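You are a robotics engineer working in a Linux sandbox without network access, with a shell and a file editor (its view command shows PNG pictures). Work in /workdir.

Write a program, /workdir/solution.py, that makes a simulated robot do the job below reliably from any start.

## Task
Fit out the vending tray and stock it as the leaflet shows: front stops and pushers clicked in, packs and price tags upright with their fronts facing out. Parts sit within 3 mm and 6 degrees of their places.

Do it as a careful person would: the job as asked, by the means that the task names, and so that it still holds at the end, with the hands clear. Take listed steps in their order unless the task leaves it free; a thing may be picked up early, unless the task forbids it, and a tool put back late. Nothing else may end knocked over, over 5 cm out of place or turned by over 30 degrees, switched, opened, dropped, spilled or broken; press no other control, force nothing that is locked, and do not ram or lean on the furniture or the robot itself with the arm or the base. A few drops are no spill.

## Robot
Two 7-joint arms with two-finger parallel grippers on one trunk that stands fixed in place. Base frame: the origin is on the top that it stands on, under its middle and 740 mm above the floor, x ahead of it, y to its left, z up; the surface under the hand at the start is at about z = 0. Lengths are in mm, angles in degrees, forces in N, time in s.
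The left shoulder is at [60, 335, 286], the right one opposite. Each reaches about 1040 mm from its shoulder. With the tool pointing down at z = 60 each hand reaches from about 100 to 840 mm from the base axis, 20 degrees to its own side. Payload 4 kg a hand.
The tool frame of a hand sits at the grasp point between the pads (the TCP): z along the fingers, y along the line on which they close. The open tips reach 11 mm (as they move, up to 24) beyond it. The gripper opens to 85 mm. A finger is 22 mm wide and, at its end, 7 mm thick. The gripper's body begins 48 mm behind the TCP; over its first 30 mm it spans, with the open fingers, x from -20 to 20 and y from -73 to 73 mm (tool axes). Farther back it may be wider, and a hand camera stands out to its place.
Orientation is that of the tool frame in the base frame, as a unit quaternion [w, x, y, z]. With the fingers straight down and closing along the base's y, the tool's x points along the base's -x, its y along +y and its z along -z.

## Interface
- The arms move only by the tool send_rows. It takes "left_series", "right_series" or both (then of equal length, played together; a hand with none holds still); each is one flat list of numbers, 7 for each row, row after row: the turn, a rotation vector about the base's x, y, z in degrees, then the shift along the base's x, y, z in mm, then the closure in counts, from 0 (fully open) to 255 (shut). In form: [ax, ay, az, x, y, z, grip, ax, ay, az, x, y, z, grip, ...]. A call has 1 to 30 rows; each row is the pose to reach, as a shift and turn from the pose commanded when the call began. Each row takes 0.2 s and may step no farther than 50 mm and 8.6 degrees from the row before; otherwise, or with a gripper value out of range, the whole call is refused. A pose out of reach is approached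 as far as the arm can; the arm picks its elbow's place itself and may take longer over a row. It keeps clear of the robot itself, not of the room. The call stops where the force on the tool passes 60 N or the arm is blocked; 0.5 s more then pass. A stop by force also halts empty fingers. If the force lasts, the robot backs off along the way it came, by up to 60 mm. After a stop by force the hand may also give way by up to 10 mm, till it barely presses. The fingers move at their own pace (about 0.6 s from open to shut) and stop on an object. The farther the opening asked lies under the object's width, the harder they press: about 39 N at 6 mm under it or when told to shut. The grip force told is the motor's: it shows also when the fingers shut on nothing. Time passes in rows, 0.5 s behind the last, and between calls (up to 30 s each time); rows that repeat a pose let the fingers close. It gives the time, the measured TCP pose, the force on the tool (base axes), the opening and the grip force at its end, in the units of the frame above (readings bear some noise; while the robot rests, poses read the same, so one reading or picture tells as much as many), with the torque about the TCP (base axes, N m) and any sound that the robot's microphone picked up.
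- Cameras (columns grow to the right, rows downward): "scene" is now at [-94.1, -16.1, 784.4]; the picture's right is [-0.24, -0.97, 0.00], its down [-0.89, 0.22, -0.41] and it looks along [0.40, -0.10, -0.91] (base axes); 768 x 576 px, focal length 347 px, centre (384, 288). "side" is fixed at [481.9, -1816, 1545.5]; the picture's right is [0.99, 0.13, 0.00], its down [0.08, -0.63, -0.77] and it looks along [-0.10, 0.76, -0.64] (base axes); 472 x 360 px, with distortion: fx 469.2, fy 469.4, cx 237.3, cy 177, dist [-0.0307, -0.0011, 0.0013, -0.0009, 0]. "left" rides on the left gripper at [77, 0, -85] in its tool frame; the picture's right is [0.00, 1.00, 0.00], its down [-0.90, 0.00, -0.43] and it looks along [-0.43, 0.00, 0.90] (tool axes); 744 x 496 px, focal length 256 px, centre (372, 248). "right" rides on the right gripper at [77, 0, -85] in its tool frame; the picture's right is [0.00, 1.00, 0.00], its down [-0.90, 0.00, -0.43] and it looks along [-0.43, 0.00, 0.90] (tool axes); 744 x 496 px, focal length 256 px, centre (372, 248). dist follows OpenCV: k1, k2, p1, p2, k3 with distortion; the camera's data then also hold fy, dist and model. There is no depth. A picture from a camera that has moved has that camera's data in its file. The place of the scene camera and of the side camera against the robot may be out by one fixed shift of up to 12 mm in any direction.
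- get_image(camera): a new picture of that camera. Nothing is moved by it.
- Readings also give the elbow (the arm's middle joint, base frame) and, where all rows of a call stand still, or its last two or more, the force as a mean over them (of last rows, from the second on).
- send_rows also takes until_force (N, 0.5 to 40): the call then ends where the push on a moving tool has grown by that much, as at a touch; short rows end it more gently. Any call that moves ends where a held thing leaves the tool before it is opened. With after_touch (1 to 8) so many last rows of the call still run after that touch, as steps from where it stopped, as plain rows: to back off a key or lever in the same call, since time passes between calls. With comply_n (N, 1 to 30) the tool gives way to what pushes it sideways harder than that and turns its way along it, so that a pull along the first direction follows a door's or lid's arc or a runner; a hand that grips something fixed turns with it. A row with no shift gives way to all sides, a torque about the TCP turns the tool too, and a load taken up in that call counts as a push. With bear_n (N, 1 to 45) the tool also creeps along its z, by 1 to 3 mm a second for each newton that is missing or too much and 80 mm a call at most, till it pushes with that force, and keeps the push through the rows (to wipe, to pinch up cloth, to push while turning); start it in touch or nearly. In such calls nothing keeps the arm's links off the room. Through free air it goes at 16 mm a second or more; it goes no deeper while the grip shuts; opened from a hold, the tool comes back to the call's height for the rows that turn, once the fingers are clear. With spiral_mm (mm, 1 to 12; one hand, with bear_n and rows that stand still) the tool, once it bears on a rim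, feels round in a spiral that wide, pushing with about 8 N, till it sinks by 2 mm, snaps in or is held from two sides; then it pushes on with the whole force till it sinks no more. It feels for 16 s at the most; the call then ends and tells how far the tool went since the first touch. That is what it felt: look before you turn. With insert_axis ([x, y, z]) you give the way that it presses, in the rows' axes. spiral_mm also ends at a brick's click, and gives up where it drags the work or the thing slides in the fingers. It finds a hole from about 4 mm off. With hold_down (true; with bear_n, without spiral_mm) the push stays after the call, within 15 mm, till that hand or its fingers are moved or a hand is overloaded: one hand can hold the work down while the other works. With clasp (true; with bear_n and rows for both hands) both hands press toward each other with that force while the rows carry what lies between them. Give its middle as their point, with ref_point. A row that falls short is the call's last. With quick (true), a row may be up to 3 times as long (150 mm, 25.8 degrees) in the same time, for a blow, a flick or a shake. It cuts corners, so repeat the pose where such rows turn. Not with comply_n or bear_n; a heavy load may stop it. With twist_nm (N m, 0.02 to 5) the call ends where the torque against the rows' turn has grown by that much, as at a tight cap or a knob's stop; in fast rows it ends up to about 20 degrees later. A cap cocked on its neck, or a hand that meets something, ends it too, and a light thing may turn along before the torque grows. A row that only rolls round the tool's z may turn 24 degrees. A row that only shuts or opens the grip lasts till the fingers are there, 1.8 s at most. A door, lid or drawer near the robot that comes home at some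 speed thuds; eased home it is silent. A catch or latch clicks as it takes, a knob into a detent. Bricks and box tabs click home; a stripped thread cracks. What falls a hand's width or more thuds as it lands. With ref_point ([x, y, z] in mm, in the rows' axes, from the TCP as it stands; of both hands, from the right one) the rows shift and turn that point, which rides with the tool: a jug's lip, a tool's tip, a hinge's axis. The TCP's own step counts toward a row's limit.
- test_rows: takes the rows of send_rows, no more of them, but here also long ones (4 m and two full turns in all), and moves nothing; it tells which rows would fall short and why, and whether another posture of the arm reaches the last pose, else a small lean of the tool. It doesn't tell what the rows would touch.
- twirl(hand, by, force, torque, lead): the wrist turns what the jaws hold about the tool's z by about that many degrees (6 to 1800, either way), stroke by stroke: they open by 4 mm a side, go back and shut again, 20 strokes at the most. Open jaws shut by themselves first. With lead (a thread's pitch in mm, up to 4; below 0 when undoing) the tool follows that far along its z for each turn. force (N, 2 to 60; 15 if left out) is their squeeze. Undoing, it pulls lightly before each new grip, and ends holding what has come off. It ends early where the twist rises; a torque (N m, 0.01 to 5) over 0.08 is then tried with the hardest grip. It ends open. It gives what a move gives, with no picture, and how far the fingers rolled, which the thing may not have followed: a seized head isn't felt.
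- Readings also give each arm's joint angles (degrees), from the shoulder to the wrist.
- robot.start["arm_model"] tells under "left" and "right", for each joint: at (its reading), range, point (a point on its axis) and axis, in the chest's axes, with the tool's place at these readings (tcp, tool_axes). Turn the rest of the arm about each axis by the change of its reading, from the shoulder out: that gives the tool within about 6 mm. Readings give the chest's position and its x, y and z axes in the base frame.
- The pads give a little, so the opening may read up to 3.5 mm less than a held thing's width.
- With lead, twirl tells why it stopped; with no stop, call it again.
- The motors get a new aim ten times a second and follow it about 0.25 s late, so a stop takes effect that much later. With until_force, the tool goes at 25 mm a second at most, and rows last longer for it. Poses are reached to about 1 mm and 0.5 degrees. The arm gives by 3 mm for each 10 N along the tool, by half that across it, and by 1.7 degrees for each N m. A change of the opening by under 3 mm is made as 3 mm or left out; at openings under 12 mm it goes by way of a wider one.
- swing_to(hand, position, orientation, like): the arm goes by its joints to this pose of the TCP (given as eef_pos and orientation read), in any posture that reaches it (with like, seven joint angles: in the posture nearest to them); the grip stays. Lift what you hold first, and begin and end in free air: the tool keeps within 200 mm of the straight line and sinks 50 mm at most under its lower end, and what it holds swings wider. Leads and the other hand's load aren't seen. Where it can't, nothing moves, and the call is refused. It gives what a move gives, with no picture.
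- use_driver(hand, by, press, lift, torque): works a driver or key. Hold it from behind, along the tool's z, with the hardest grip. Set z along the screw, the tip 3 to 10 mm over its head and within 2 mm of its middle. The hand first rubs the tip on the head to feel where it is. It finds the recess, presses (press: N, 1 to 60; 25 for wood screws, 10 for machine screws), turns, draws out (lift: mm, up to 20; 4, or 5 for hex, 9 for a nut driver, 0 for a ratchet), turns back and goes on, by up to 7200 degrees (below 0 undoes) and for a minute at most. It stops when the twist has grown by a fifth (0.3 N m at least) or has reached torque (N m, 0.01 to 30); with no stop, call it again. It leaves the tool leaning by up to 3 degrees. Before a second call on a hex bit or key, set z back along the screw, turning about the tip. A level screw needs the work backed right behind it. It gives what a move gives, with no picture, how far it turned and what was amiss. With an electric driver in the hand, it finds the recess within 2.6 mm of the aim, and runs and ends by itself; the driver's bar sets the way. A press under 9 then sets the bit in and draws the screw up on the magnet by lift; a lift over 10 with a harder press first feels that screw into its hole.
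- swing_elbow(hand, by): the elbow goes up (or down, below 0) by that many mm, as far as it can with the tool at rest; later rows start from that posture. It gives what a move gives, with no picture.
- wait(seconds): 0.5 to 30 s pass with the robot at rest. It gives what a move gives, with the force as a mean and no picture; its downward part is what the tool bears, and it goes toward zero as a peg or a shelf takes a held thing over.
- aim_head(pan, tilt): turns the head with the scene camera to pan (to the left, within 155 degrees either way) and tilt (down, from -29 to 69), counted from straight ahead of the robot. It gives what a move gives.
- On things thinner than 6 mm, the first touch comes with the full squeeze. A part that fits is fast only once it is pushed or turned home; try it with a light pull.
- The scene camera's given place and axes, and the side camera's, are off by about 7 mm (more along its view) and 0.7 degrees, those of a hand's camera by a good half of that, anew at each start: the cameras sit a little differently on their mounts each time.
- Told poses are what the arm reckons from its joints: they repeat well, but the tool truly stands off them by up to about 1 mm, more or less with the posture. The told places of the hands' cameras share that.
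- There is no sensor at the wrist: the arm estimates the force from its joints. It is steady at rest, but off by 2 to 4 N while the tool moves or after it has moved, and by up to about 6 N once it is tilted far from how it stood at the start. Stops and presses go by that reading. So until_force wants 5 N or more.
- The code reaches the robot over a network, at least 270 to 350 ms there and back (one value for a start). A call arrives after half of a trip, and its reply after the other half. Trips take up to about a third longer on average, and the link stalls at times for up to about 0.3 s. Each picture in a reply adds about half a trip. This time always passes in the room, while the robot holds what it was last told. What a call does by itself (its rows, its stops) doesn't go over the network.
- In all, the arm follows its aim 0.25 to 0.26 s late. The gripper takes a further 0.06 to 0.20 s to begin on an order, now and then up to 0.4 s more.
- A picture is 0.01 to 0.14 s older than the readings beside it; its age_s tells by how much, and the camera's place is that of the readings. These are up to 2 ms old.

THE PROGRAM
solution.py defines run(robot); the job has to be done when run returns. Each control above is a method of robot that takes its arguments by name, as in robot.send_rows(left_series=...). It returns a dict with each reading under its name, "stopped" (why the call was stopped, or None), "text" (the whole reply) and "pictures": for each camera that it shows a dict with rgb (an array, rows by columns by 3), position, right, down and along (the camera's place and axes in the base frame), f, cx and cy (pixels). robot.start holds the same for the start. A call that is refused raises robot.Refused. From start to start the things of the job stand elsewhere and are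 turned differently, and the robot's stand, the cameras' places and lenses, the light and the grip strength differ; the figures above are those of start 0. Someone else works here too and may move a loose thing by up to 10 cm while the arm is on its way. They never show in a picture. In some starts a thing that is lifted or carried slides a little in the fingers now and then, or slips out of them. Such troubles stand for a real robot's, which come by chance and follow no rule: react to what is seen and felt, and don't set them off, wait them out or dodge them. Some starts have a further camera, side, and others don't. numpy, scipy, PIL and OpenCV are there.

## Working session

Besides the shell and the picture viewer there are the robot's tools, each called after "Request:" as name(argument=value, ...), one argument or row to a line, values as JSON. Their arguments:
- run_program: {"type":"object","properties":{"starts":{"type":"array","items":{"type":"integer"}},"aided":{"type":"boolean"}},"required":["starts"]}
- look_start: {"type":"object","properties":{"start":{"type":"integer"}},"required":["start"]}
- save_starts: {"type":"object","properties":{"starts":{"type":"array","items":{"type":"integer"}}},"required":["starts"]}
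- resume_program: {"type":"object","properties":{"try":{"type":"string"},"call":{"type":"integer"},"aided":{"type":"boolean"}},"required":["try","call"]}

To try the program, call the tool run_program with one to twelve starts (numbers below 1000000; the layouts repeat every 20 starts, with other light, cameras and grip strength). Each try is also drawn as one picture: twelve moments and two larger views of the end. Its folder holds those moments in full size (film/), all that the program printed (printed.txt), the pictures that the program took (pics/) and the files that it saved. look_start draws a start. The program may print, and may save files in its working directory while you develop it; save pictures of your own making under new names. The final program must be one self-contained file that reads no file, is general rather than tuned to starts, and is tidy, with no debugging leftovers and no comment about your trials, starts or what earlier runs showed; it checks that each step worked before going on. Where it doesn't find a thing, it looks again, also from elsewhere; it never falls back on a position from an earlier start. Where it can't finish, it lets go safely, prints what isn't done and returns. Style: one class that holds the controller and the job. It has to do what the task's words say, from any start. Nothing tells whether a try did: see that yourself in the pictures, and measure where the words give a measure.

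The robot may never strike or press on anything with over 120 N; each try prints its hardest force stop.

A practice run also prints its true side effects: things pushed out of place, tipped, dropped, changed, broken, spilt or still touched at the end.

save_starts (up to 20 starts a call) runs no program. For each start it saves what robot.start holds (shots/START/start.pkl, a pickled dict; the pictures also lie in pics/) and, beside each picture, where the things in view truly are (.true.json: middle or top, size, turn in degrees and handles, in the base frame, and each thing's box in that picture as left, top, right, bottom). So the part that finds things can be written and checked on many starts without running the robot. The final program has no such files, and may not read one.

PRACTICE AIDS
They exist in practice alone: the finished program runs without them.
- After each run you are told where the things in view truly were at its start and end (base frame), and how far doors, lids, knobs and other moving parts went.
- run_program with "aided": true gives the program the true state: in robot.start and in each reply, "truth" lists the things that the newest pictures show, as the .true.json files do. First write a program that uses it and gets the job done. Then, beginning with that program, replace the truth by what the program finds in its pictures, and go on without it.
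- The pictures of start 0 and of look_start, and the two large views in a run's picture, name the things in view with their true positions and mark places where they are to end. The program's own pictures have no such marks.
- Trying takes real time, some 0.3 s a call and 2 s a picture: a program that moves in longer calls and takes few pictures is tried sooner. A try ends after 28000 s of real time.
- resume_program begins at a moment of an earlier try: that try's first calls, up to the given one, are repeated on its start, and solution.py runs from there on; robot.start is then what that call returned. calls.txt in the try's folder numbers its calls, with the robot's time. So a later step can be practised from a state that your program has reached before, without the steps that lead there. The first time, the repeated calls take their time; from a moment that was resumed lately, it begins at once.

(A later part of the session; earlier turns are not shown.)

```bash
cd /workdir && ls && wc -l src/* && cat build.sh && cat src/a_geom.py src/b_shapes.py
```

```text
__pycache__
ba.py
base.py
build.sh
cal.pkl
cf.py
dev.py
e1.py
e2.py
e3.py
e4.py
e5.py
ed.py
foot.py
found
gs.py
js.py
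lg.sh
lst.py
mk.sh
mont.py
mv.py
nw.py
o1.py
o1.txt
o2.py
o2.txt
o3.py
o4.py
o5.py
pics
ps.py
r5.py
runs
rv.py
shots
solution.py
src
src_ctx3
src_ctx5
src_ctx6
src_ctx7
src_ctx9
start0
sv.py
t1.py
t10.py
t11.py
t12.py
t13.py
t14.py
t15.py
t16.py
t17.py
t18.py
t19.py
t2.py
t20.py
t21.py
t22.py
t23.py
t24.py
t25.py
t26.py
t3.py
t4.py
t5.py
t6.py
t7.py
t8.py
t9.py
te.py
v1.py
v2.py
x003l.npy
x004r.npy
   141 src/a_geom.py
   257 src/b_shapes.py
   205 src/c_vision.py
   442 src/d_parts.py
   231 src/e_plan.py
   806 src/f_job.py
  2082 total
#!/bin/bash
# build.sh            -> final file ; build.sh dev [ONLY-expr] [resume.pkl]
cd /workdir; cat src/[a-f]_*.py > solution.py
if [ "$1" = dev ]; then cat foot.py >> solution.py; echo "ONLY = ${2:-None}" >> solution.py
  if [ -n "$3" ]; then python3 -c "print('RESUME =',open('$3','rb').read())" >> solution.py; else echo "RESUME = None" >> solution.py; fi; fi
python3 -m py_compile solution.py
"""Fits out the vending tray and stocks it as the leaflet shows.

Lengths are in mm and angles in degrees; a pose is a 4 x 4 matrix. A part's frame has its origin in
the middle of its underside, x along the lanes (its front faces -x) and z up. The tray's frame lies
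on the table under the middle of the three stripes.
"""
import contextlib
import itertools
from types import SimpleNamespace as Record

import cv2
import numpy as np
from scipy.ndimage import percentile_filter
from scipy.optimize import least_squares
from scipy.spatial import ConvexHull
from scipy.spatial.transform import Rotation

SIDE = {"left": 1, "right": -1}
OTHER = {"left": "right", "right": "left"}
X, Y, Z = np.eye(3)


# ---------------------------------------------------------------- poses

def turn(axis, degrees):
    """Pose (or stack of poses) that turns about the x, y or z axis."""
    angle = np.radians(np.asarray(degrees, float))
    i, j = {"x": (1, 2), "y": (2, 0), "z": (0, 1)}[axis]
    pose = np.tile(np.eye(4), angle.shape + (1, 1))
    pose[..., i, i] = pose[..., j, j] = np.cos(angle)
    pose[..., j, i] = np.sin(angle)
    pose[..., i, j] = -np.sin(angle)
    return pose


def shift(x=0.0, y=0.0, z=0.0):
    pose = np.eye(4)
    pose[:3, 3] = x, y, z
    return pose


def small_move(move):
    """Pose from a shift and a rotation vector."""
    pose = shift(*move[:3])
    pose[:3, :3] = cv2.Rodrigues(np.radians(np.asarray(move[3:6], float)))[0]
    return pose


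def inverse(pose):
    return np.linalg.inv(pose)


def apply(pose, points):
    return np.asarray(points, float) @ pose[:3, :3].T + pose[:3, 3]


def unit(vectors):
    return vectors / (np.linalg.norm(vectors, axis=-1, keepdims=True) + 1e-12)


def wrap(degrees):
    return (degrees + 180.0) % 360.0 - 180.0


def direction(vector):
    """Which way a vector points, seen from above."""
    return np.degrees(np.arctan2(vector[1], vector[0]))


def turn_between(a, b):
    """Rotation vector, about the base's axes, that takes pose a to pose b."""
    return Rotation.from_matrix(b[:3, :3] @ a[:3, :3].T).as_rotvec(degrees=True)


def apart(a, b):
    """Distance and angle between two poses."""
    return np.linalg.norm(a[:3, 3] - b[:3, 3]), np.linalg.norm(turn_between(a, b))


def akin(poses, pose, distance, angle):
    """Which of the poses lie within this distance, seen from above, and this angle of a pose."""
    return ((np.linalg.norm((poses - pose)[:, :2, 3], axis=1) < distance)
            & (np.sum(poses[:, :3, :3] * pose[:3, :3], (1, 2)) > 1 + 2 * np.cos(np.radians(angle))))


def between(a, b, share):
    pose = small_move(np.r_[0, 0, 0, share * turn_between(a, b)]) @ a
    pose[:3, 3] = a[:3, 3] + share * (b[:3, 3] - a[:3, 3])
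    return pose


def raised(pose, height):
    return shift(z=height) @ pose


def pointing_down(x, y, z, yaw=0.0):
    """Tool pose with the fingers straight down; at yaw 0 the hand camera looks forward."""
    return shift(x, y, z) @ turn("z", yaw) @ turn("y", 180)


# ---------------------------------------------------------------- arm

UPPER_ARM, FOREARM, HAND_LENGTH, STRETCH = 421.0, 314.5, 309.5, 724.0
SWIVELS = np.array([10.0, -5.0, 25.0, -20.0, 40.0, 55.0])


def euler_zyz(pose):
    return (np.degrees(np.arctan2(pose[..., 1, 2], pose[..., 0, 2])),
            np.degrees(np.arccos(np.clip(pose[..., 2, 2], -1, 1))),
            np.degrees(np.arctan2(pose[..., 2, 1], -pose[..., 2, 0])))


def arm_postures(shoulder, side, tool, swivel):
    """Joint angles, elbow and wrist for tool poses; swivel leans the elbow outward from upright."""
    wrist = tool[..., :3, 3] - HAND_LENGTH * tool[..., :3, 2]
    line = wrist - shoulder
    span = np.linalg.norm(line, axis=-1)
    at_shoulder, at_wrist = (
        np.degrees(np.arccos(np.clip((a * a + span ** 2 - b * b) / (2 * a * span), -1, 1)))
        for a, b in ((UPPER_ARM, FOREARM), (FOREARM, UPPER_ARM)))
    plane = (turn("z", np.degrees(np.arctan2(line[..., 1], line[..., 0])))
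             @ turn("y", -np.degrees(np.arcsin(line[..., 2] / span))) @ turn("x", -side * swivel))
    upper = plane @ turn("y", 90 - at_shoulder)
    j1, j2, j3 = euler_zyz(upper)
    back = np.where(np.abs(j3) > 90, 180.0, 0.0)
    j1, j2, j3 = wrap(j1 + back), np.where(back > 0, -j2, j2), wrap(j3 + back)
    j5, j6, j7 = euler_zyz(np.swapaxes(plane @ turn("y", 90 + at_wrist), -1, -2) @ tool)
    joints = np.stack(np.broadcast_arrays(
        -side * j1, j2, side * j3, at_shoulder + at_wrist, side * j5, j6, side * wrap(j7 + 180)), -1)
    elbow = shoulder + UPPER_ARM * upper[..., :3, 2]
    return joints, elbow, np.broadcast_to(wrist, elbow.shape)


def strain(joints, swivel):
    """How awkward postures are; infinite where a joint is at or near its end."""
    room = np.stack([170 - np.abs(joints[..., 0]), 115 - np.abs(joints[..., 1]),
                     2 * (141 - joints[..., 3]), joints[..., 3] - 20, 160 - np.abs(joints[..., 4]),
                     2 * (111 - joints[..., 5]), 2 * (joints[..., 5] - 12),
                     168 - np.abs(joints[..., 6])], -1)
    cost = ((swivel - 10) / 45) ** 2 + np.sum(np.clip(1 - room / 25, 0, 1) ** 2, -1)
    return np.where(room.min(-1) > 0, cost, np.inf)


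# ---------------------------------------------------------------- shapes

CORNERS = np.array(list(itertools.product((-1.0, 1.0), repeat=3)))
CIRCLE = turn("z", np.arange(0, 360, 36))[:, :3, 0]
NO_BOXES = np.zeros((0, 4, 4))


def block(x, y, z, pose=np.eye(4)):
    """A box from three (low, high) spans, as its middle pose with the half sizes in the last row."""
    spans = np.array([x, y, z], float)
    box = pose @ shift(*spans.mean(1))
    box[3, :3] = np.abs(spans[:, 1] - spans[:, 0]) / 2
    return box


def placed(pose, boxes):
    """Boxes moved by a pose; a stack of poses gives a stack of sets."""
    pose = np.asarray(pose)[..., None, :, :]
    moved = np.broadcast_to(boxes, np.broadcast_shapes(pose.shape, boxes.shape)).copy()
    moved[..., :3, :] = pose[..., :3, :3] @ boxes[..., :3, :]
    moved[..., :3, 3] += pose[..., :3, 3]
    return moved


def grown(boxes, margin):
    boxes = boxes.copy()
    boxes[..., 3, :3] += margin
    return boxes


def corners(boxes):
    local = CORNERS * boxes[..., None, 3, :3]
    return local @ np.swapaxes(boxes[..., :3, :3], -1, -2) + boxes[..., None, :3, 3]


def box_distance(points, boxes):
    """Distance of each point to each box; negative inside."""
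    local = np.einsum("...mi,mij->...mj", points[..., None, :] - boxes[:, :3, 3], boxes[:, :3, :3])
    out = np.abs(local) - boxes[:, 3, :3]
    return np.linalg.norm(np.maximum(out, 0), axis=-1) + np.minimum(out.max(-1), 0)


def clearance(moving, fixed, enough=30.0):
    """Least gap, by separating axes, from each of a stack of box sets to a fixed set of boxes."""
    sets = moving.reshape(-1, *moving.shape[-3:])
    gaps = np.full(len(sets), enough)
    rough = box_distance(sets[..., :3, 3], fixed) - np.linalg.norm(sets[..., 3, :3], axis=-1)[..., None]
    which, i, j = np.nonzero(rough < enough)
    if len(which):
        a, b = sets[which, i], fixed[j]
        axes_a, axes_b = np.swapaxes(a[:, :3, :3], 1, 2), np.swapaxes(b[:, :3, :3], 1, 2)
        across = np.cross(axes_a[:, :, None], axes_b[:, None]).reshape(-1, 9, 3)
        axes = np.concatenate([axes_a, axes_b, unit(across)], 1)
        gap = (np.abs(axes @ (a[:, :3, 3:] - b[:, :3, 3:]))
               - np.abs(axes @ a[:, :3, :3]) @ a[:, 3, :3, None]
               - np.abs(axes @ b[:, :3, :3]) @ b[:, 3, :3, None])[..., 0]
        gap[np.linalg.norm(axes, axis=-1) < 0.5] = -np.inf
        np.minimum.at(gaps, which, gap.max(1))
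    return gaps.reshape(moving.shape[:-3])


def box_hits(origin, rays, boxes):
    """Distance along each ray to the first box that it meets."""
    middles = boxes[:, :3, 3] - origin
    miss = np.sum(middles ** 2, 1) - np.maximum(rays @ middles.T, 0) ** 2
    depth = np.full(len(rays), np.inf)
    for box in boxes[np.any(miss < np.sum(boxes[:, 3, :3] ** 2, 1), 0)]:
        start, way = (origin - box[:3, 3]) @ box[:3, :3], box[:3, :3].T @ rays.T + 1e-12
        a, b = (-box[3, :3] - start)[:, None] / way, (box[3, :3] - start)[:, None] / way
        near, far = np.minimum(a, b).max(0), np.maximum(a, b).min(0)
        depth = np.where((near < far) & (near > 0), np.minimum(near, depth), depth)
    return depth


def solid(points):
    """Convex piece: its planes, and its faces as rings of corners."""
    points = np.asarray(points, float)
    planes = np.unique(ConvexHull(points).equations.round(6) + 0.0, axis=0)
    faces = []
    for plane in planes:
        face = points[np.abs(points @ plane[:3] + plane[3]) < 1e-3]
        spokes = face - face.mean(0)
        faces.append(face[np.argsort(np.arctan2(np.cross(spokes[0], spokes) @ plane[:3],
                                                spokes @ spokes[0]))])
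    return Record(points=points, planes=planes, faces=faces)


def prism(outline, half_width):
    return solid([(x, y, z) for x, z in outline for y in (-half_width, half_width)])


def slab(x, half_width, z):
    return prism([(x[0], z[0]), (x[1], z[0]), (x[1], z[1]), (x[0], z[1])], half_width)


def inside(pieces, points):
    return np.any([np.all(points @ p.planes[:, :3].T + p.planes[:, 3] < 0, -1) for p in pieces], 0)


def piece_hits(origin, rays, pieces):
    """Distance along each ray to the first piece that it meets, and the normal of the face met."""
    depth, normal = np.full(len(rays), np.inf), np.zeros((len(rays), 3))
    for piece in pieces:
        slope = piece.planes[:, :3] @ rays.T + 1e-12
        reach = -(piece.planes[:, :3] @ origin + piece.planes[:, 3])[:, None] / slope
        entries = np.where(slope < 0, reach, -np.inf)
        near = entries.max(0)
        first = (near < np.where(slope > 0, reach, np.inf).min(0)) & (near < depth) & (near > 0)
        depth[first], normal[first] = near[first], piece.planes[entries[:, first].argmax(0), :3]
    return depth, normal


def edge_samples(pieces, spacing):
    """Points along the real edges of a union of convex pieces, with their directions."""
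    found = {}
    ring = np.radians(np.arange(11.0, 360.0, 22.5))[:, None]
    for face in (face for piece in pieces for face in piece.faces):
        for a, b in zip(face, np.roll(face, 1, 0)):
            count = max(3, int(np.linalg.norm(b - a) / spacing))
            along = unit(b - a)
            u = unit(np.cross(along, Z if abs(along[2]) < 0.9 else X))
            around = 0.2 * (np.cos(ring) * u + np.sin(ring) * np.cross(along, u))
            for point in a + (b - a) * ((np.arange(count) + 1.0) / (count + 1))[:, None]:
                if inside(pieces, point + around).sum() not in (8, 16):
                    found[tuple(point.round(1))] = np.r_[point, along]
    return np.array(list(found.values()))


def resting_poses(pieces):
    """The poses in which a shape rests on a level top, upright first."""
    points = np.vstack([piece.points for piece in pieces])
    centre = np.average([piece.points.mean(0) for piece in pieces], 0,
                        [ConvexHull(piece.points).volume for piece in pieces])
    hull, poses = solid(points[ConvexHull(points).vertices]), []
    for plane in sorted(hull.planes, key=lambda plane: plane[2]):
        height = -(centre @ plane[:3] + plane[3])
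        if np.all(hull.planes[:, :3] @ (centre + height * plane[:3]) + hull.planes[:, 3] < 1e-3):
            pose = np.eye(4)
            pose[:3, :3] = Rotation.align_vectors([-Z], [plane[:3]])[0].as_matrix()
            spread = apply(pose, points)
            low, high = spread.min(0), spread.max(0)
            poses.append(shift(*-(low + high)[:2] / 2, -low[2]) @ pose)
    return poses


def shape(name, pieces, holes=(), spacing=3.0, plate=False, rounding=0.0):
    """A kind of part. `alike` are the poses that leave its form unchanged; rounded edges show a little inside."""
    points = np.vstack([piece.points for piece in pieces])
    low, high = points.min(0), points.max(0)
    middle = (low + high) / 2
    shown = [solid(middle + (piece.points - middle) * (1 - 2 * rounding / (high - low))) for piece in pieces]
    edges = [edge_samples(shown, spacing)]
    for hole in holes:
        edges.append(np.c_[hole + 3 * CIRCLE, np.cross(Z, CIRCLE)])
    flips = [shift(*middle) @ flip @ shift(*-middle)
             for flip in (np.eye(4), turn("z", 180), turn("x", 180), turn("y", 180))]
    alike = [flip for flip in flips if np.linalg.norm(
        apply(flip, points)[:, None] - points, axis=-1).min(1).max() < 1e-3]
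    rests = []
    for pose in resting_poses(pieces):
        tall = apply(pose, points)[:, 2].max()
        known = any(np.allclose((pose @ flip)[2, :3], rest[2, :3], atol=1e-3)
                    for flip in alike for rest in rests)
        if not known and not (plate and rests and tall > 10):
            rests.append(pose)
    boxes = np.array([block(*np.c_[p.points.min(0), p.points.max(0)]) for p in pieces])
    return Record(name=name, pieces=shown, points=points, size=high - low, middle=middle,
                  edges=np.vstack(edges), holes=np.array(holes), alike=alike, rests=rests, boxes=boxes, plate=plate)


DIVIDER = shape("divider", [prism([(-81.5, 0), (81.5, 0), (81.5, 28), (69.5, 40), (-69.5, 40),
                                   (-81.5, 28)], 2)], spacing=4.0, plate=True)
STOP = shape("front stop", [slab((-7, 7), 25, (0, 6)), slab((4, 7), 25, (6, 30))],
             [(-1.5, y, z) for y in (-13, 13) for z in (0, 6)])
PUSHER = shape("pusher", [slab((-12.5, 12.5), 20, (0, 6)), slab((-12.5, -8.5), 20, (6, 50)),
                          prism([(-8.5, 6), (10.5, 6), (-8.5, 30)], 2)],
               [(4.5, y, z) for y in (-13, 13) for z in (0, 6)])
TAG = shape("price tag", [slab((-2, 2), 21, (0, 32))], plate=True)
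SMALL_PACK = shape("small pack", [slab((-12.5, 12.5), 25, (0, 74))], spacing=4.0, rounding=0.45)
LARGE_PACK = shape("large pack", [slab((-25, 25), 34, (0, 105))], spacing=5.0, rounding=0.45)
PACKS = SMALL_PACK, LARGE_PACK


def tip_reach(gap):
    """How far the finger tips reach beyond the TCP at this opening."""
    return np.interp(gap, (12, 25, 40, 50, 60, 70, 85), (24.1, 23.7, 22.6, 21.1, 19.1, 16.4, 11.0))


def limb(a, b, half):
    """Box between two points."""
    pose = shift(*a)
    pose[:3, :3] = Rotation.align_vectors([np.subtract(b, a)], [Z])[0].as_matrix()
    return block((-half, half), (-half, half), (0, np.linalg.norm(np.subtract(b, a))), pose)


def link(a, b, half_x, half_thick):
    """Box between two (y, z) points of the tool frame."""
    along = np.subtract(b, a)
    pose = shift(0, *a) @ turn("x", np.degrees(np.arctan2(along[1], along[0])))
    return block((-half_x, half_x), (-4, np.hypot(*along) + 4), (-half_thick, half_thick), pose)


def gripper_boxes(gap):
    """The hand in the tool frame: the two pads first, the camera and the wrist last."""
    y, z = gap / 2, tip_reach(gap)
    knuckle = np.interp(gap, (0, 50, 85), (56, 61, 62)), np.interp(gap, (0, 50, 85), (-64, -75, -87))
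    finger = np.array([block((-11, 11), (y, y + 7), (z - 38, z)),
                       block((-8, 8), (y + 7, y + 11), (z - 38, z - 6)),
                       block((-14, 14), (y + 1, y + 17), (z - 50, z - 30)),
                       block((-14, 14), (y + 10, y + 31), (z - 57, z - 42)),
                       link((y + 8, z - 45), (13, -77), 20, 6),
                       link((y + 26, z - 51), knuckle, 14, 6)])
    fingers = np.stack([finger, placed(turn("z", 180), finger)], 1).reshape(-1, 4, 4)
    return np.concatenate([fingers, [
        block((-20, 20), (-25, 25), (-80, -62)), block((-20, 20), (-66, 66), (-95, -72)),
        block((-38, 38), (-40, 40), (-145, -80)), block((38, 100), (-22, 22), (-125, -80)),
        block((-46, 85), (-47, 47), (-200, -142)), block((-48, 48), (-48, 48), (-360, -200))]])


# ---------------------------------------------------------------- the tray and what is fixed round it

PLATE = 12.0
LANES = {"purple": 70.0, "red": 0.0, "teal": -70.0}
TRAY_BOXES = np.array([
    block((-113, 84), (-154, 154), (0, 4)), block((-107, 79), (-138, 138), (0, PLATE)),
    block((-94, -80.3), (-138, 138), (0, 26)), block((64, 78), (-138, 138), (0, 26))]
    + [block((-105.4, -95.4), (y - 24, y + 24), (0, 26)) for y in LANES.values()]
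    + [block((x - 2.5, x + 2.5), (y + side - 2.5, y + side + 2.5), (0, 20))
       for x in (-73.2, 10.2) for y in LANES.values() for side in (-13, 13)])
RACK, HOLDER = shift(63.6, 260), shift(128.6)
WALL = block((465, 565), (-1000, 1000), (0, 1000))
BENCH_BOXES = np.array(
    [WALL, block((-58, 58), (-67, 67), (0, 4), RACK), block((-10.5, 10.5), (-114, 114), (0, 4), HOLDER)]
    + [block((x - 5, x + 5), (-67, 67), (0, 17), RACK) for x in (-53, 53)]
    + [block((-5.5, 5.5), (y - 24, y + 24), (0, 14), HOLDER) for y in (-75, 0, 75)])
LEAFLET_BOXES = np.array([block((-6, 8), (-215, 215), (0, 302), turn("y", 30)),
                          block((-8, 6), (-215, 215), (0, 302), shift(297) @ turn("y", -30))])

SHOULDERS = {hand: np.array([60.0, 335.0 * side, 286.0]) for hand, side in SIDE.items()}
TABLE = block((-400, 900), (-900, 900), (-200, 0))
BODY_BOXES = np.array(
    [block((-48, 48), (-48, 48), (0, 90)), block((-50, 72), (-28, 28), (70, 170)),
     limb((0, 0, 150), (-140, 0, 800), 25)]
    + [block((-46, 46), (-46, 46), (0, 330), shift(*shoulder[:2])) for shoulder in SHOULDERS.values()])

# What is printed on fronts, backs and sides: kind, middle from the top, half width and half height.
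PACK_FRONTS = {
    "purple": [("text", 0.87, 0.9, 0.08), ("oval", 0.38, 0.6, 0.2), ("oval", 0.70, 0.93, 0.125)],
    "teal": [("text", 0.32, 0.7, 0.04), ("text", 0.88, 0.9, 0.05), ("panel", 0.145, 0.9, 0.115),
             ("oval", 0.585, 0.62, 0.21)],
    "red": [("text", 0.89, 0.9, 0.06), ("oval", 0.39, 0.61, 0.2), ("panel", 0.705, 0.92, 0.105)]}
PACK_BACK = [("text", 0.13, 0.6, 0.05), ("text", 0.59, 0.7, 0.04), ("panel", 0.37, 0.8, 0.16),
             ("panel", 0.78, 0.6, 0.12)]
PACK_SIDES = [("panel", 0.375, 2, 0.125)]
TAG_FRONT = [("text", 0.12, 0.9, 0.12), ("panel", 0.42, 0.88, 0.2)]
```

```bash
cd /workdir && cat src/c_vision.py; cat foot.py
```

```text
# ---------------------------------------------------------------- pictures

HUES = {"orange": (19, 8, 0.40, 2), "red": (358, 9, 0.36, 2), "purple": (267, 20, 0.28, 2),
        "teal": (187, 11, 0.38, 2), "blue": (200, 25, 0.10, 0.47)}  # hue, width, saturation span


def ramp(value, low, high):
    return np.clip((value - low) / (high - low), 0, 1)


def camera_pose(picture):
    pose = shift(*picture["position"])
    axes = np.array([picture["right"], picture["down"], picture["along"]], float).T
    pose[:3, :3] = Rotation.from_matrix(axes).as_matrix()
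    return pose


def make_view(picture):
    """A picture with its colour cast taken out, and its camera."""
    rgb = cv2.GaussianBlur(np.asarray(picture["rgb"], np.float32), (0, 0), 0.7) + 2
    light = rgb.mean(2)
    usable = (light > 0.6 * np.percentile(light, 70)) & (rgb.max(2) < 252)
    tints = (rgb / light[..., None])[usable][::7]
    cast = np.median(tints, 0)
    cast = np.median(tints[np.abs(tints - cast).max(1) < 0.06], 0)
    gain = 1 / (cast * np.median(light[usable]))
    rgb = (rgb * gain).astype(np.float32)
    told = camera_pose(picture)
    return Record(rgb=rgb, light=rgb.mean(2), ceiling=257 * gain.mean(), told=told, camera=told, focal=float(picture["f"]),
                  centre=np.array([picture["cx"], picture["cy"]]) - 0.5, maps={},
                  blind=np.zeros(light.shape, bool), screens=np.zeros((0, 4, 4)))


def project(view, points):
    local = (np.asarray(points, float) - view.camera[:3, 3]) @ view.camera[:3, :3]
    return local[..., :2] / np.maximum(local[..., 2:], 1.0) * view.focal + view.centre


def back_project(view, pixels, height):
    """Where the rays of these pixels meet the level plane at this height."""
    pixels = np.asarray(pixels, float)
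    rays = np.concatenate([(pixels - view.centre) / view.focal, np.ones(pixels.shape[:-1] + (1,))], -1)
    rays = rays @ view.camera[:3, :3].T
    return view.camera[:3, 3] + rays * (height - view.camera[2, 3]) / np.minimum(rays[..., 2:], -1e-3)


def in_frame(view, pixels, margin=4):
    return np.all((pixels > margin) & (pixels < np.array(view.light.shape[::-1]) - 1 - margin), -1)


def read(image, pixels):
    """Values of an image at a table of (column, row) places."""
    if not pixels.size:
        return np.zeros(pixels.shape[:2] + image.shape[2:])
    return cv2.remap(image, pixels.astype(np.float32), None, cv2.INTER_LINEAR, borderMode=cv2.BORDER_REPLICATE)


def fill(image, outline, value=1):
    points = np.round(np.clip(outline, -2e4, 2e4) * 8).astype(np.int32)
    cv2.fillConvexPoly(image, cv2.convexHull(points), value, shift=3)


def box_mask(view, boxes):
    """The pixels that these boxes cover."""
    mask = np.zeros(view.light.shape, np.uint8)
    for points in corners(boxes):
        depth = (points - view.camera[:3, 3]) @ view.camera[:3, 2] - 15
        front, behind = depth > 0, depth <= 0
        if front.any():
            share = (depth[front, None] / (depth[front, None] - depth[behind]))[..., None]
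            cuts = points[front, None] + share * (points[behind] - points[front, None])
            fill(mask, project(view, np.vstack([points[front], cuts.reshape(-1, 3)])))
    return mask > 0


def level_grid(centre, half, step, height):
    """Points of a level square; rows run along x and columns along y."""
    line = np.arange(-int(half / step), int(half / step) + 1) * step
    x, y = np.meshgrid(centre[0] + line, centre[1] + line, indexing="ij")
    return np.stack([x, y, np.full_like(x, height)], -1)


def rectify(view, image, grid):
    pixels = project(view, grid).astype(np.float32)
    return cv2.remap(image, pixels[..., 0], pixels[..., 1], cv2.INTER_LINEAR)


def strongest_edge(strength, offsets, width):
    """Place and strength of the best edge in each profile, the near ones preferred."""
    peak = np.zeros_like(strength, bool)
    peak[:, 1:-1] = (strength[:, 1:-1] >= strength[:, :-2]) & (strength[:, 1:-1] > strength[:, 2:])
    worth = np.sqrt(np.maximum(strength, 0)) * peak * np.exp(-0.5 * (offsets / width) ** 2)
    k = np.clip(worth.argmax(1), 1, len(offsets) - 2)
    rows = np.arange(len(k))
    a, b, c = strength[rows, k - 1], strength[rows, k], strength[rows, k + 1]
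    fine = np.clip(0.5 * (a - c) / np.minimum(a - 2 * b + c, -1e-9), -0.5, 0.5)
    return offsets[k] + fine * (offsets[1] - offsets[0]), b * peak[rows, k]


def image_normals(view, points, tangents):
    pixels = project(view, points)
    along = unit(project(view, points + 0.5 * tangents) - pixels)
    return pixels, np.stack([-along[:, 1], along[:, 0]], -1), along


def profiles(image, pixels, normals, along, reach):
    """Image values across each edge point, smoothed along the edge."""
    offsets = np.arange(-reach - 1.0, reach + 1.01, 0.5)
    places = pixels[:, None] + offsets[:, None] * normals[:, None]
    return offsets, sum(read(image, places + k * along[:, None]) for k in (-1.2, 0, 1.2)) / 3


def unseen(view, points, pixels, normals, boxes, margin=2.0):
    """Which edge points lie out of the picture, or behind or just beside one of the boxes."""
    origin = view.camera[:3, 3]
    depth = np.linalg.norm(points - origin, axis=1)
    beside = normals @ view.camera[:3, :2].T * (margin * depth / view.focal)[:, None]
    hidden = ~in_frame(view, pixels)
    for side in (-1, 1):
        hidden |= box_hits(origin, unit(points + side * beside - origin), boxes) < depth - 2.5
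    return hidden


# ---------------------------------------------------------------- finding the tray

def borders(x, y, z, counts):
    """Points round a dark level rectangle, each with the direction from dark to bright."""
    along_x, along_y = (np.linspace(*span, count + 2)[1:-1] for span, count in zip((x, y), counts))
    return ([(u, y[k], z, 0, 2 * k - 1, 0) for k in (0, 1) for u in along_x]
            + [(x[k], v, z, 2 * k - 1, 0, 0) for k in (0, 1) for v in along_y])


STRIPES = np.array([row for y in LANES.values() for row in borders((-58, 58), (y - 3, y + 3), PLATE, (20, 4))])
FRAME = np.array(borders((-112.5, 83.5), (-154, 154), 3, (20, 30)))


def match_tray(view, centre, reach, yaws, step):
    """Best match of the tray's pattern of dark and bright round a place: (score, pose)."""
    grid = level_grid(centre, reach + 190, step, PLATE)
    light = rectify(view, np.minimum(view.light, 1.3) * ~view.blind, grid)
    seen = rectify(view, (~view.blind).astype(np.float32), grid)
    light += (1 - seen) * 0.8
    cells, best = level_grid((0, 0), 190, step, 0), (-1.0, None)
    for yaw in yaws:
        x, y = np.moveaxis(apply(turn("z", -yaw), cells), -1, 0)[:2]
        frame = (np.abs(x + 14) < 98) & (np.abs(y) < 154)
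        plate = (np.abs(x + 8) < 72) & (np.abs(y) < 138)
        stripes = (np.abs(x) < 58) & (np.abs(np.abs(np.abs(y) - 35) - 35) < 3)
        pattern = (1.0 - (frame & ~plate) - 2.0 * stripes).astype(np.float32)
        score = cv2.matchTemplate(light, pattern, cv2.TM_CCOEFF_NORMED)
        _, top, _, (column, row) = cv2.minMaxLoc(score)
        if top > best[0]:
            place = grid[row + len(cells) // 2, column + len(cells) // 2]
            best = top, shift(*place[:2]) @ turn("z", yaw)
    return best


def line_edges(view, lines, pose, reach, boxes):
    """Where this view shows these border points: the points, their pixels and image normals."""
    points, outward = apply(pose, lines[:, :3]), lines[:, 3:] @ pose[:3, :3].T
    pixels, normals, along = image_normals(view, points, np.cross(outward, Z))
    normals *= np.sign(np.sum((project(view, points + outward) - pixels) * normals, 1))[:, None]
    offsets, values = profiles(view.light, pixels, normals, along, reach)
    offset, strength = strongest_edge(np.gradient(values, axis=1), offsets, reach)
    good = (strength > 0.03) & ~unseen(view, points, pixels, normals, np.concatenate([view.screens, boxes]), 4.0)
    return lines[good, :3], (pixels + offset[:, None] * normals)[good], normals[good]


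def misfit(view, pose, edges):
    points, pixels, normals = edges[:3]
    return np.sum((project(view, apply(pose, points)) - pixels) * normals, 1)


def fit_lines(view, lines, pose, spread, boxes=NO_BOXES, reaches=(4, 2)):
    """A pose by the borders in one view, the borders seen, and how many of them fit."""
    move, edges = np.zeros(6), None
    for reach in reaches:
        edges = line_edges(view, lines, pose @ small_move(move), reach, boxes)
        move = least_squares(lambda m: np.r_[misfit(view, pose @ small_move(m), edges), m / spread],
                             move, loss="soft_l1", f_scale=0.5).x
    pose = pose @ small_move(move)
    return pose, edges, int(np.sum(np.abs(misfit(view, pose, edges)) < 0.7))


def calibrate(sightings, tray):
    """Solves for the tray's place and each camera's true place on its mount."""
    hands = sorted({view.hand for view, _ in sightings})

    def unpack(x):
        mounts = {hand: small_move(x[3 + 6 * k:9 + 6 * k]) for k, hand in enumerate(hands)}
        return tray @ shift(x[0], x[1]) @ turn("z", x[2]), mounts, x[3 + 6 * len(hands):].reshape(-1, 6)

    def errors(x):
        pose, mounts, slack = unpack(x)
        parts = [(slack / [0.4, 0.4, 0.4, 0.05, 0.05, 0.08]).ravel(),
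                 x[3:3 + 6 * len(hands)] / np.tile([8, 8, 8, 1, 1, 1], len(hands))]
        for (view, edges), own in zip(sightings, slack):
            camera = view.told @ mounts[view.hand] @ small_move(own)
            parts.append(misfit(Record(camera=camera, focal=view.focal, centre=view.centre), pose, edges))
        return np.concatenate(parts)

    x = least_squares(errors, np.zeros(3 + 6 * (len(hands) + len(sightings)))).x
    return unpack(least_squares(errors, x, loss="soft_l1").x)[:2]


# ==== development logging (not part of the final program)
import pickle as _pk, time as _tm, traceback as _tb
np.set_printoptions(precision=1, suppress=True, linewidth=200)
_LOG = open("log.txt", "w"); _N = [0]; _J = [None]
def _L(*a): print(f"{_J[0].state['clock']:6.1f}", *a, file=_LOG, flush=True)
def _d(a, b): return f"{(a - b)[:3, 3]}{turn_between(b, a)}"
def _snap(self):
    return dict(state={k: v for k, v in self.state.items() if k not in ("pictures", "arm_model")}, gaps=dict(self.gaps), mounts=self.mounts, tray=self.tray, bench=self.bench, leaflet=self.leaflet, shunned=list(self.shunned),
                parts=[{**vars(p), "views": [], "shape": p.shape.name, "place": None if not p.place else [q is p.place for q in self.places].index(True)} for p in self.parts])
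def _wrap(name, after=None, before=None):
    f = getattr(Stocker, name)
    def g(self, *a, **k):
        _J[0] = self
        c = before(self, *a, **k) if before else None
        try: r = f(self, *a, **k)
        except Exception as e:
            if not getattr(e, "told", 0): e.told = 1; _L("!!", name, e)
            raise
        if after: after(self, r, c, *a, **k)
        return r
    setattr(Stocker, name, g)
def _look(self, view, c, cam):
    _N[0] += 1; view.n = _N[0]
    _pk.dump(dict(_snap(self), cam=cam, pic={**_PIC[0], "rgb": cv2.imencode(".png", _PIC[0]["rgb"])[1]}, truth=_PIC[1]), open(f"v{_N[0]:03d}.pkl", "wb"))
    p = self.held(cam) if cam in SIDE else None
    _L("look", _N[0], cam, "call", _PIC[2], np.round(self.state.get(cam + "_joint angles", [])).astype(int), *(("HELD", _true(p, self.tool(cam) @ p.grip)) if p else ()))
def _send(self, r, c, hand, poses, **k):
    s = self.state; t = [l[:200] for l in s["text"].split("\n") if not l.startswith(("left_", "right_", "chest", "head", "clock", "left joints", "right joints", "stopped in"))]
    _L("  ", hand[0], len(poses), k.get("until_force", ""), "STOP " + s["stopped"][10:75] if s["stopped"] else "", np.array(s[hand + "_eef_pos"]), "e", _d(self.tool(hand), poses[-1]), "F", np.array(s[hand + "_wrist_force"]), "g", s[hand + "_finger_gap"], s[hand + "_finger_force"], *t)
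def _true(part, pose=None):
    pose = part.pose if pose is None else pose
    c = apply(pose, part.shape.middle)
    m = [t for t in _PIC[1] or [] if np.allclose(sorted(t["size"]), sorted(part.shape.size), atol=1.1) and np.linalg.norm(c - t["centre"]) < 25]
    m.sort(key=lambda t: np.linalg.norm(c - t["centre"]))
    return f"true-est {m[0]['centre'] - c} yaw {wrap(m[0]['yaw'] + 90 - np.degrees(np.arctan2(pose[1, 0], pose[0, 0]))):.0f} tilt {m[0]['tilt']}" if m else ""
def _note(self, r, c, part, f):
    _L("    note", part.colour, part.shape.name, apply(part.pose, part.shape.middle), f"{len(part.views) * part.fallen}v t{np.degrees(np.arccos(np.clip(part.pose[2, 2], -1, 1))):.0f} m{f.merit:.2f} sh{f.share:.2f} L{f.lead:.0f}", _true(part))
_PIC = [None, None, 0, ""]
_wrap("look", _look); _wrap("send", _send); _wrap("note", _note)
_wrap("track_tray", lambda s, r, c, v: _L("  tray", _d(s.tray, c), "same" if c is s.tray else ""), lambda s, v: s.tray)
_wrap("plan", lambda s, r, c, *a: _L("  plan", r.hand, f"{r.cost:.1f}", "handed" if r.handed else "", r.tool[:3, 3], f"lean {lean_of(r.tool):.0f} open {r.opening:.0f} cpu {_tm.process_time() - c:.1f}"), lambda *a: _tm.process_time())
_wrap("survey", lambda s, r, c: _L("survey", s.tray[:2, 3], f"{heading(s.tray, DIVIDER):.2f} {heading(s.bench, DIVIDER):.2f}", s.bench[:2, 3], s.leaflet[:2, 3], {k: (m[:3, 3], turn_between(np.eye(4), m)) for k, m in s.mounts.items()}, "missing", [p.shape.name for p in s.missing()]))
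_sf = seat_fit
def seat_fit(views, part, seat, *a):
    f = _sf(views, part, seat, *a)
    _L("  FIT", part.colour, part.shape.name, f"m{f.merit:.2f} sh{f.share:.2f} L{f.lead:.0f}", apply(f.pose - seat, part.shape.middle), f"{difference(part.shape, f.pose, seat)[1]:.1f}", _true(part, seat)); return f
_wrap("stir", lambda s, r, c, h, g: _L("  STIR", r, c[0], "->", (s.tool(h) - g)[:3, 3], f"{s.state['clock'] - c[1]:.0f}s"), lambda s, h, g: ((s.tool(h) - g)[:3, 3], s.state["clock"]))
_wrap("lower", lambda s, r, c, h, g, p: _L("  LOW", (s.tool(h) - g)[:3, 3]))
_wrap("seat", lambda s, r, c, p, pl, se: _L("OK", pl.name))
def _fill(s):
    _L("== fill", [p.name for p in s.open_places()[:1]], "call", _PIC[2]); _pk.dump(_snap(s), open(f"c{_PIC[2]:04d}.pkl", "wb"))
_wrap("fill", None, _fill)
for _n in ("hand_over", "free_hands", "search", "put_down", "press", "move_aside", "unwind", "inspect", "withdraw", "view_of"): _wrap(_n, None, lambda s, *a, _n=_n: _L("-", _n))
_wrap("reaches", lambda s, r, c, h, p: _L("  test", h[0], len(p), p[-1][:3, 3], _PIC[3][:150]) if not r or _N[0] < 1 else None)
_wrap("pick"); _wrap("bring")
class _Proxy:
    def __init__(s, r): s._r = r; s.start = r.start; s.Refused = r.Refused
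    def __getattr__(s, n):
        def g(**k):
            _PIC[2] += 1; r = getattr(s._r, n)(**k)
            if n == "get_image": _PIC[:2] = r["pictures"][k["camera"]], r.get("truth")
            if n == "test_rows": _PIC[3] = r["text"]
            return r
        return g
def restore(job, c):
    S = {x.name: x for x in (DIVIDER, STOP, PUSHER, TAG, SMALL_PACK, LARGE_PACK)}
    for k in ("gaps", "mounts", "tray", "bench", "leaflet", "shunned"): setattr(job, k, c[k])
    for p, q in zip(job.parts, c["parts"]):
        vars(p).update(q, shape=S[q["shape"]], place=None if q["place"] is None else job.places[q["place"]])
        if p.place: p.place.part = p
def run(robot):
    job = Stocker(_Proxy(robot)); _J[0] = job
    if RESUME:
        restore(job, _pk.loads(RESUME)); job.survey = lambda: None
    if ONLY: job.open_places = lambda: [job.places[k] for k in ONLY if not job.places[k].part]; job.inspect = lambda: None
    try: job.work()
    except Exception: print(_tb.format_exc()[-300:]); _L(_tb.format_exc())
    print("cpu", round(_tm.process_time()), "clock", job.state["clock"])
```

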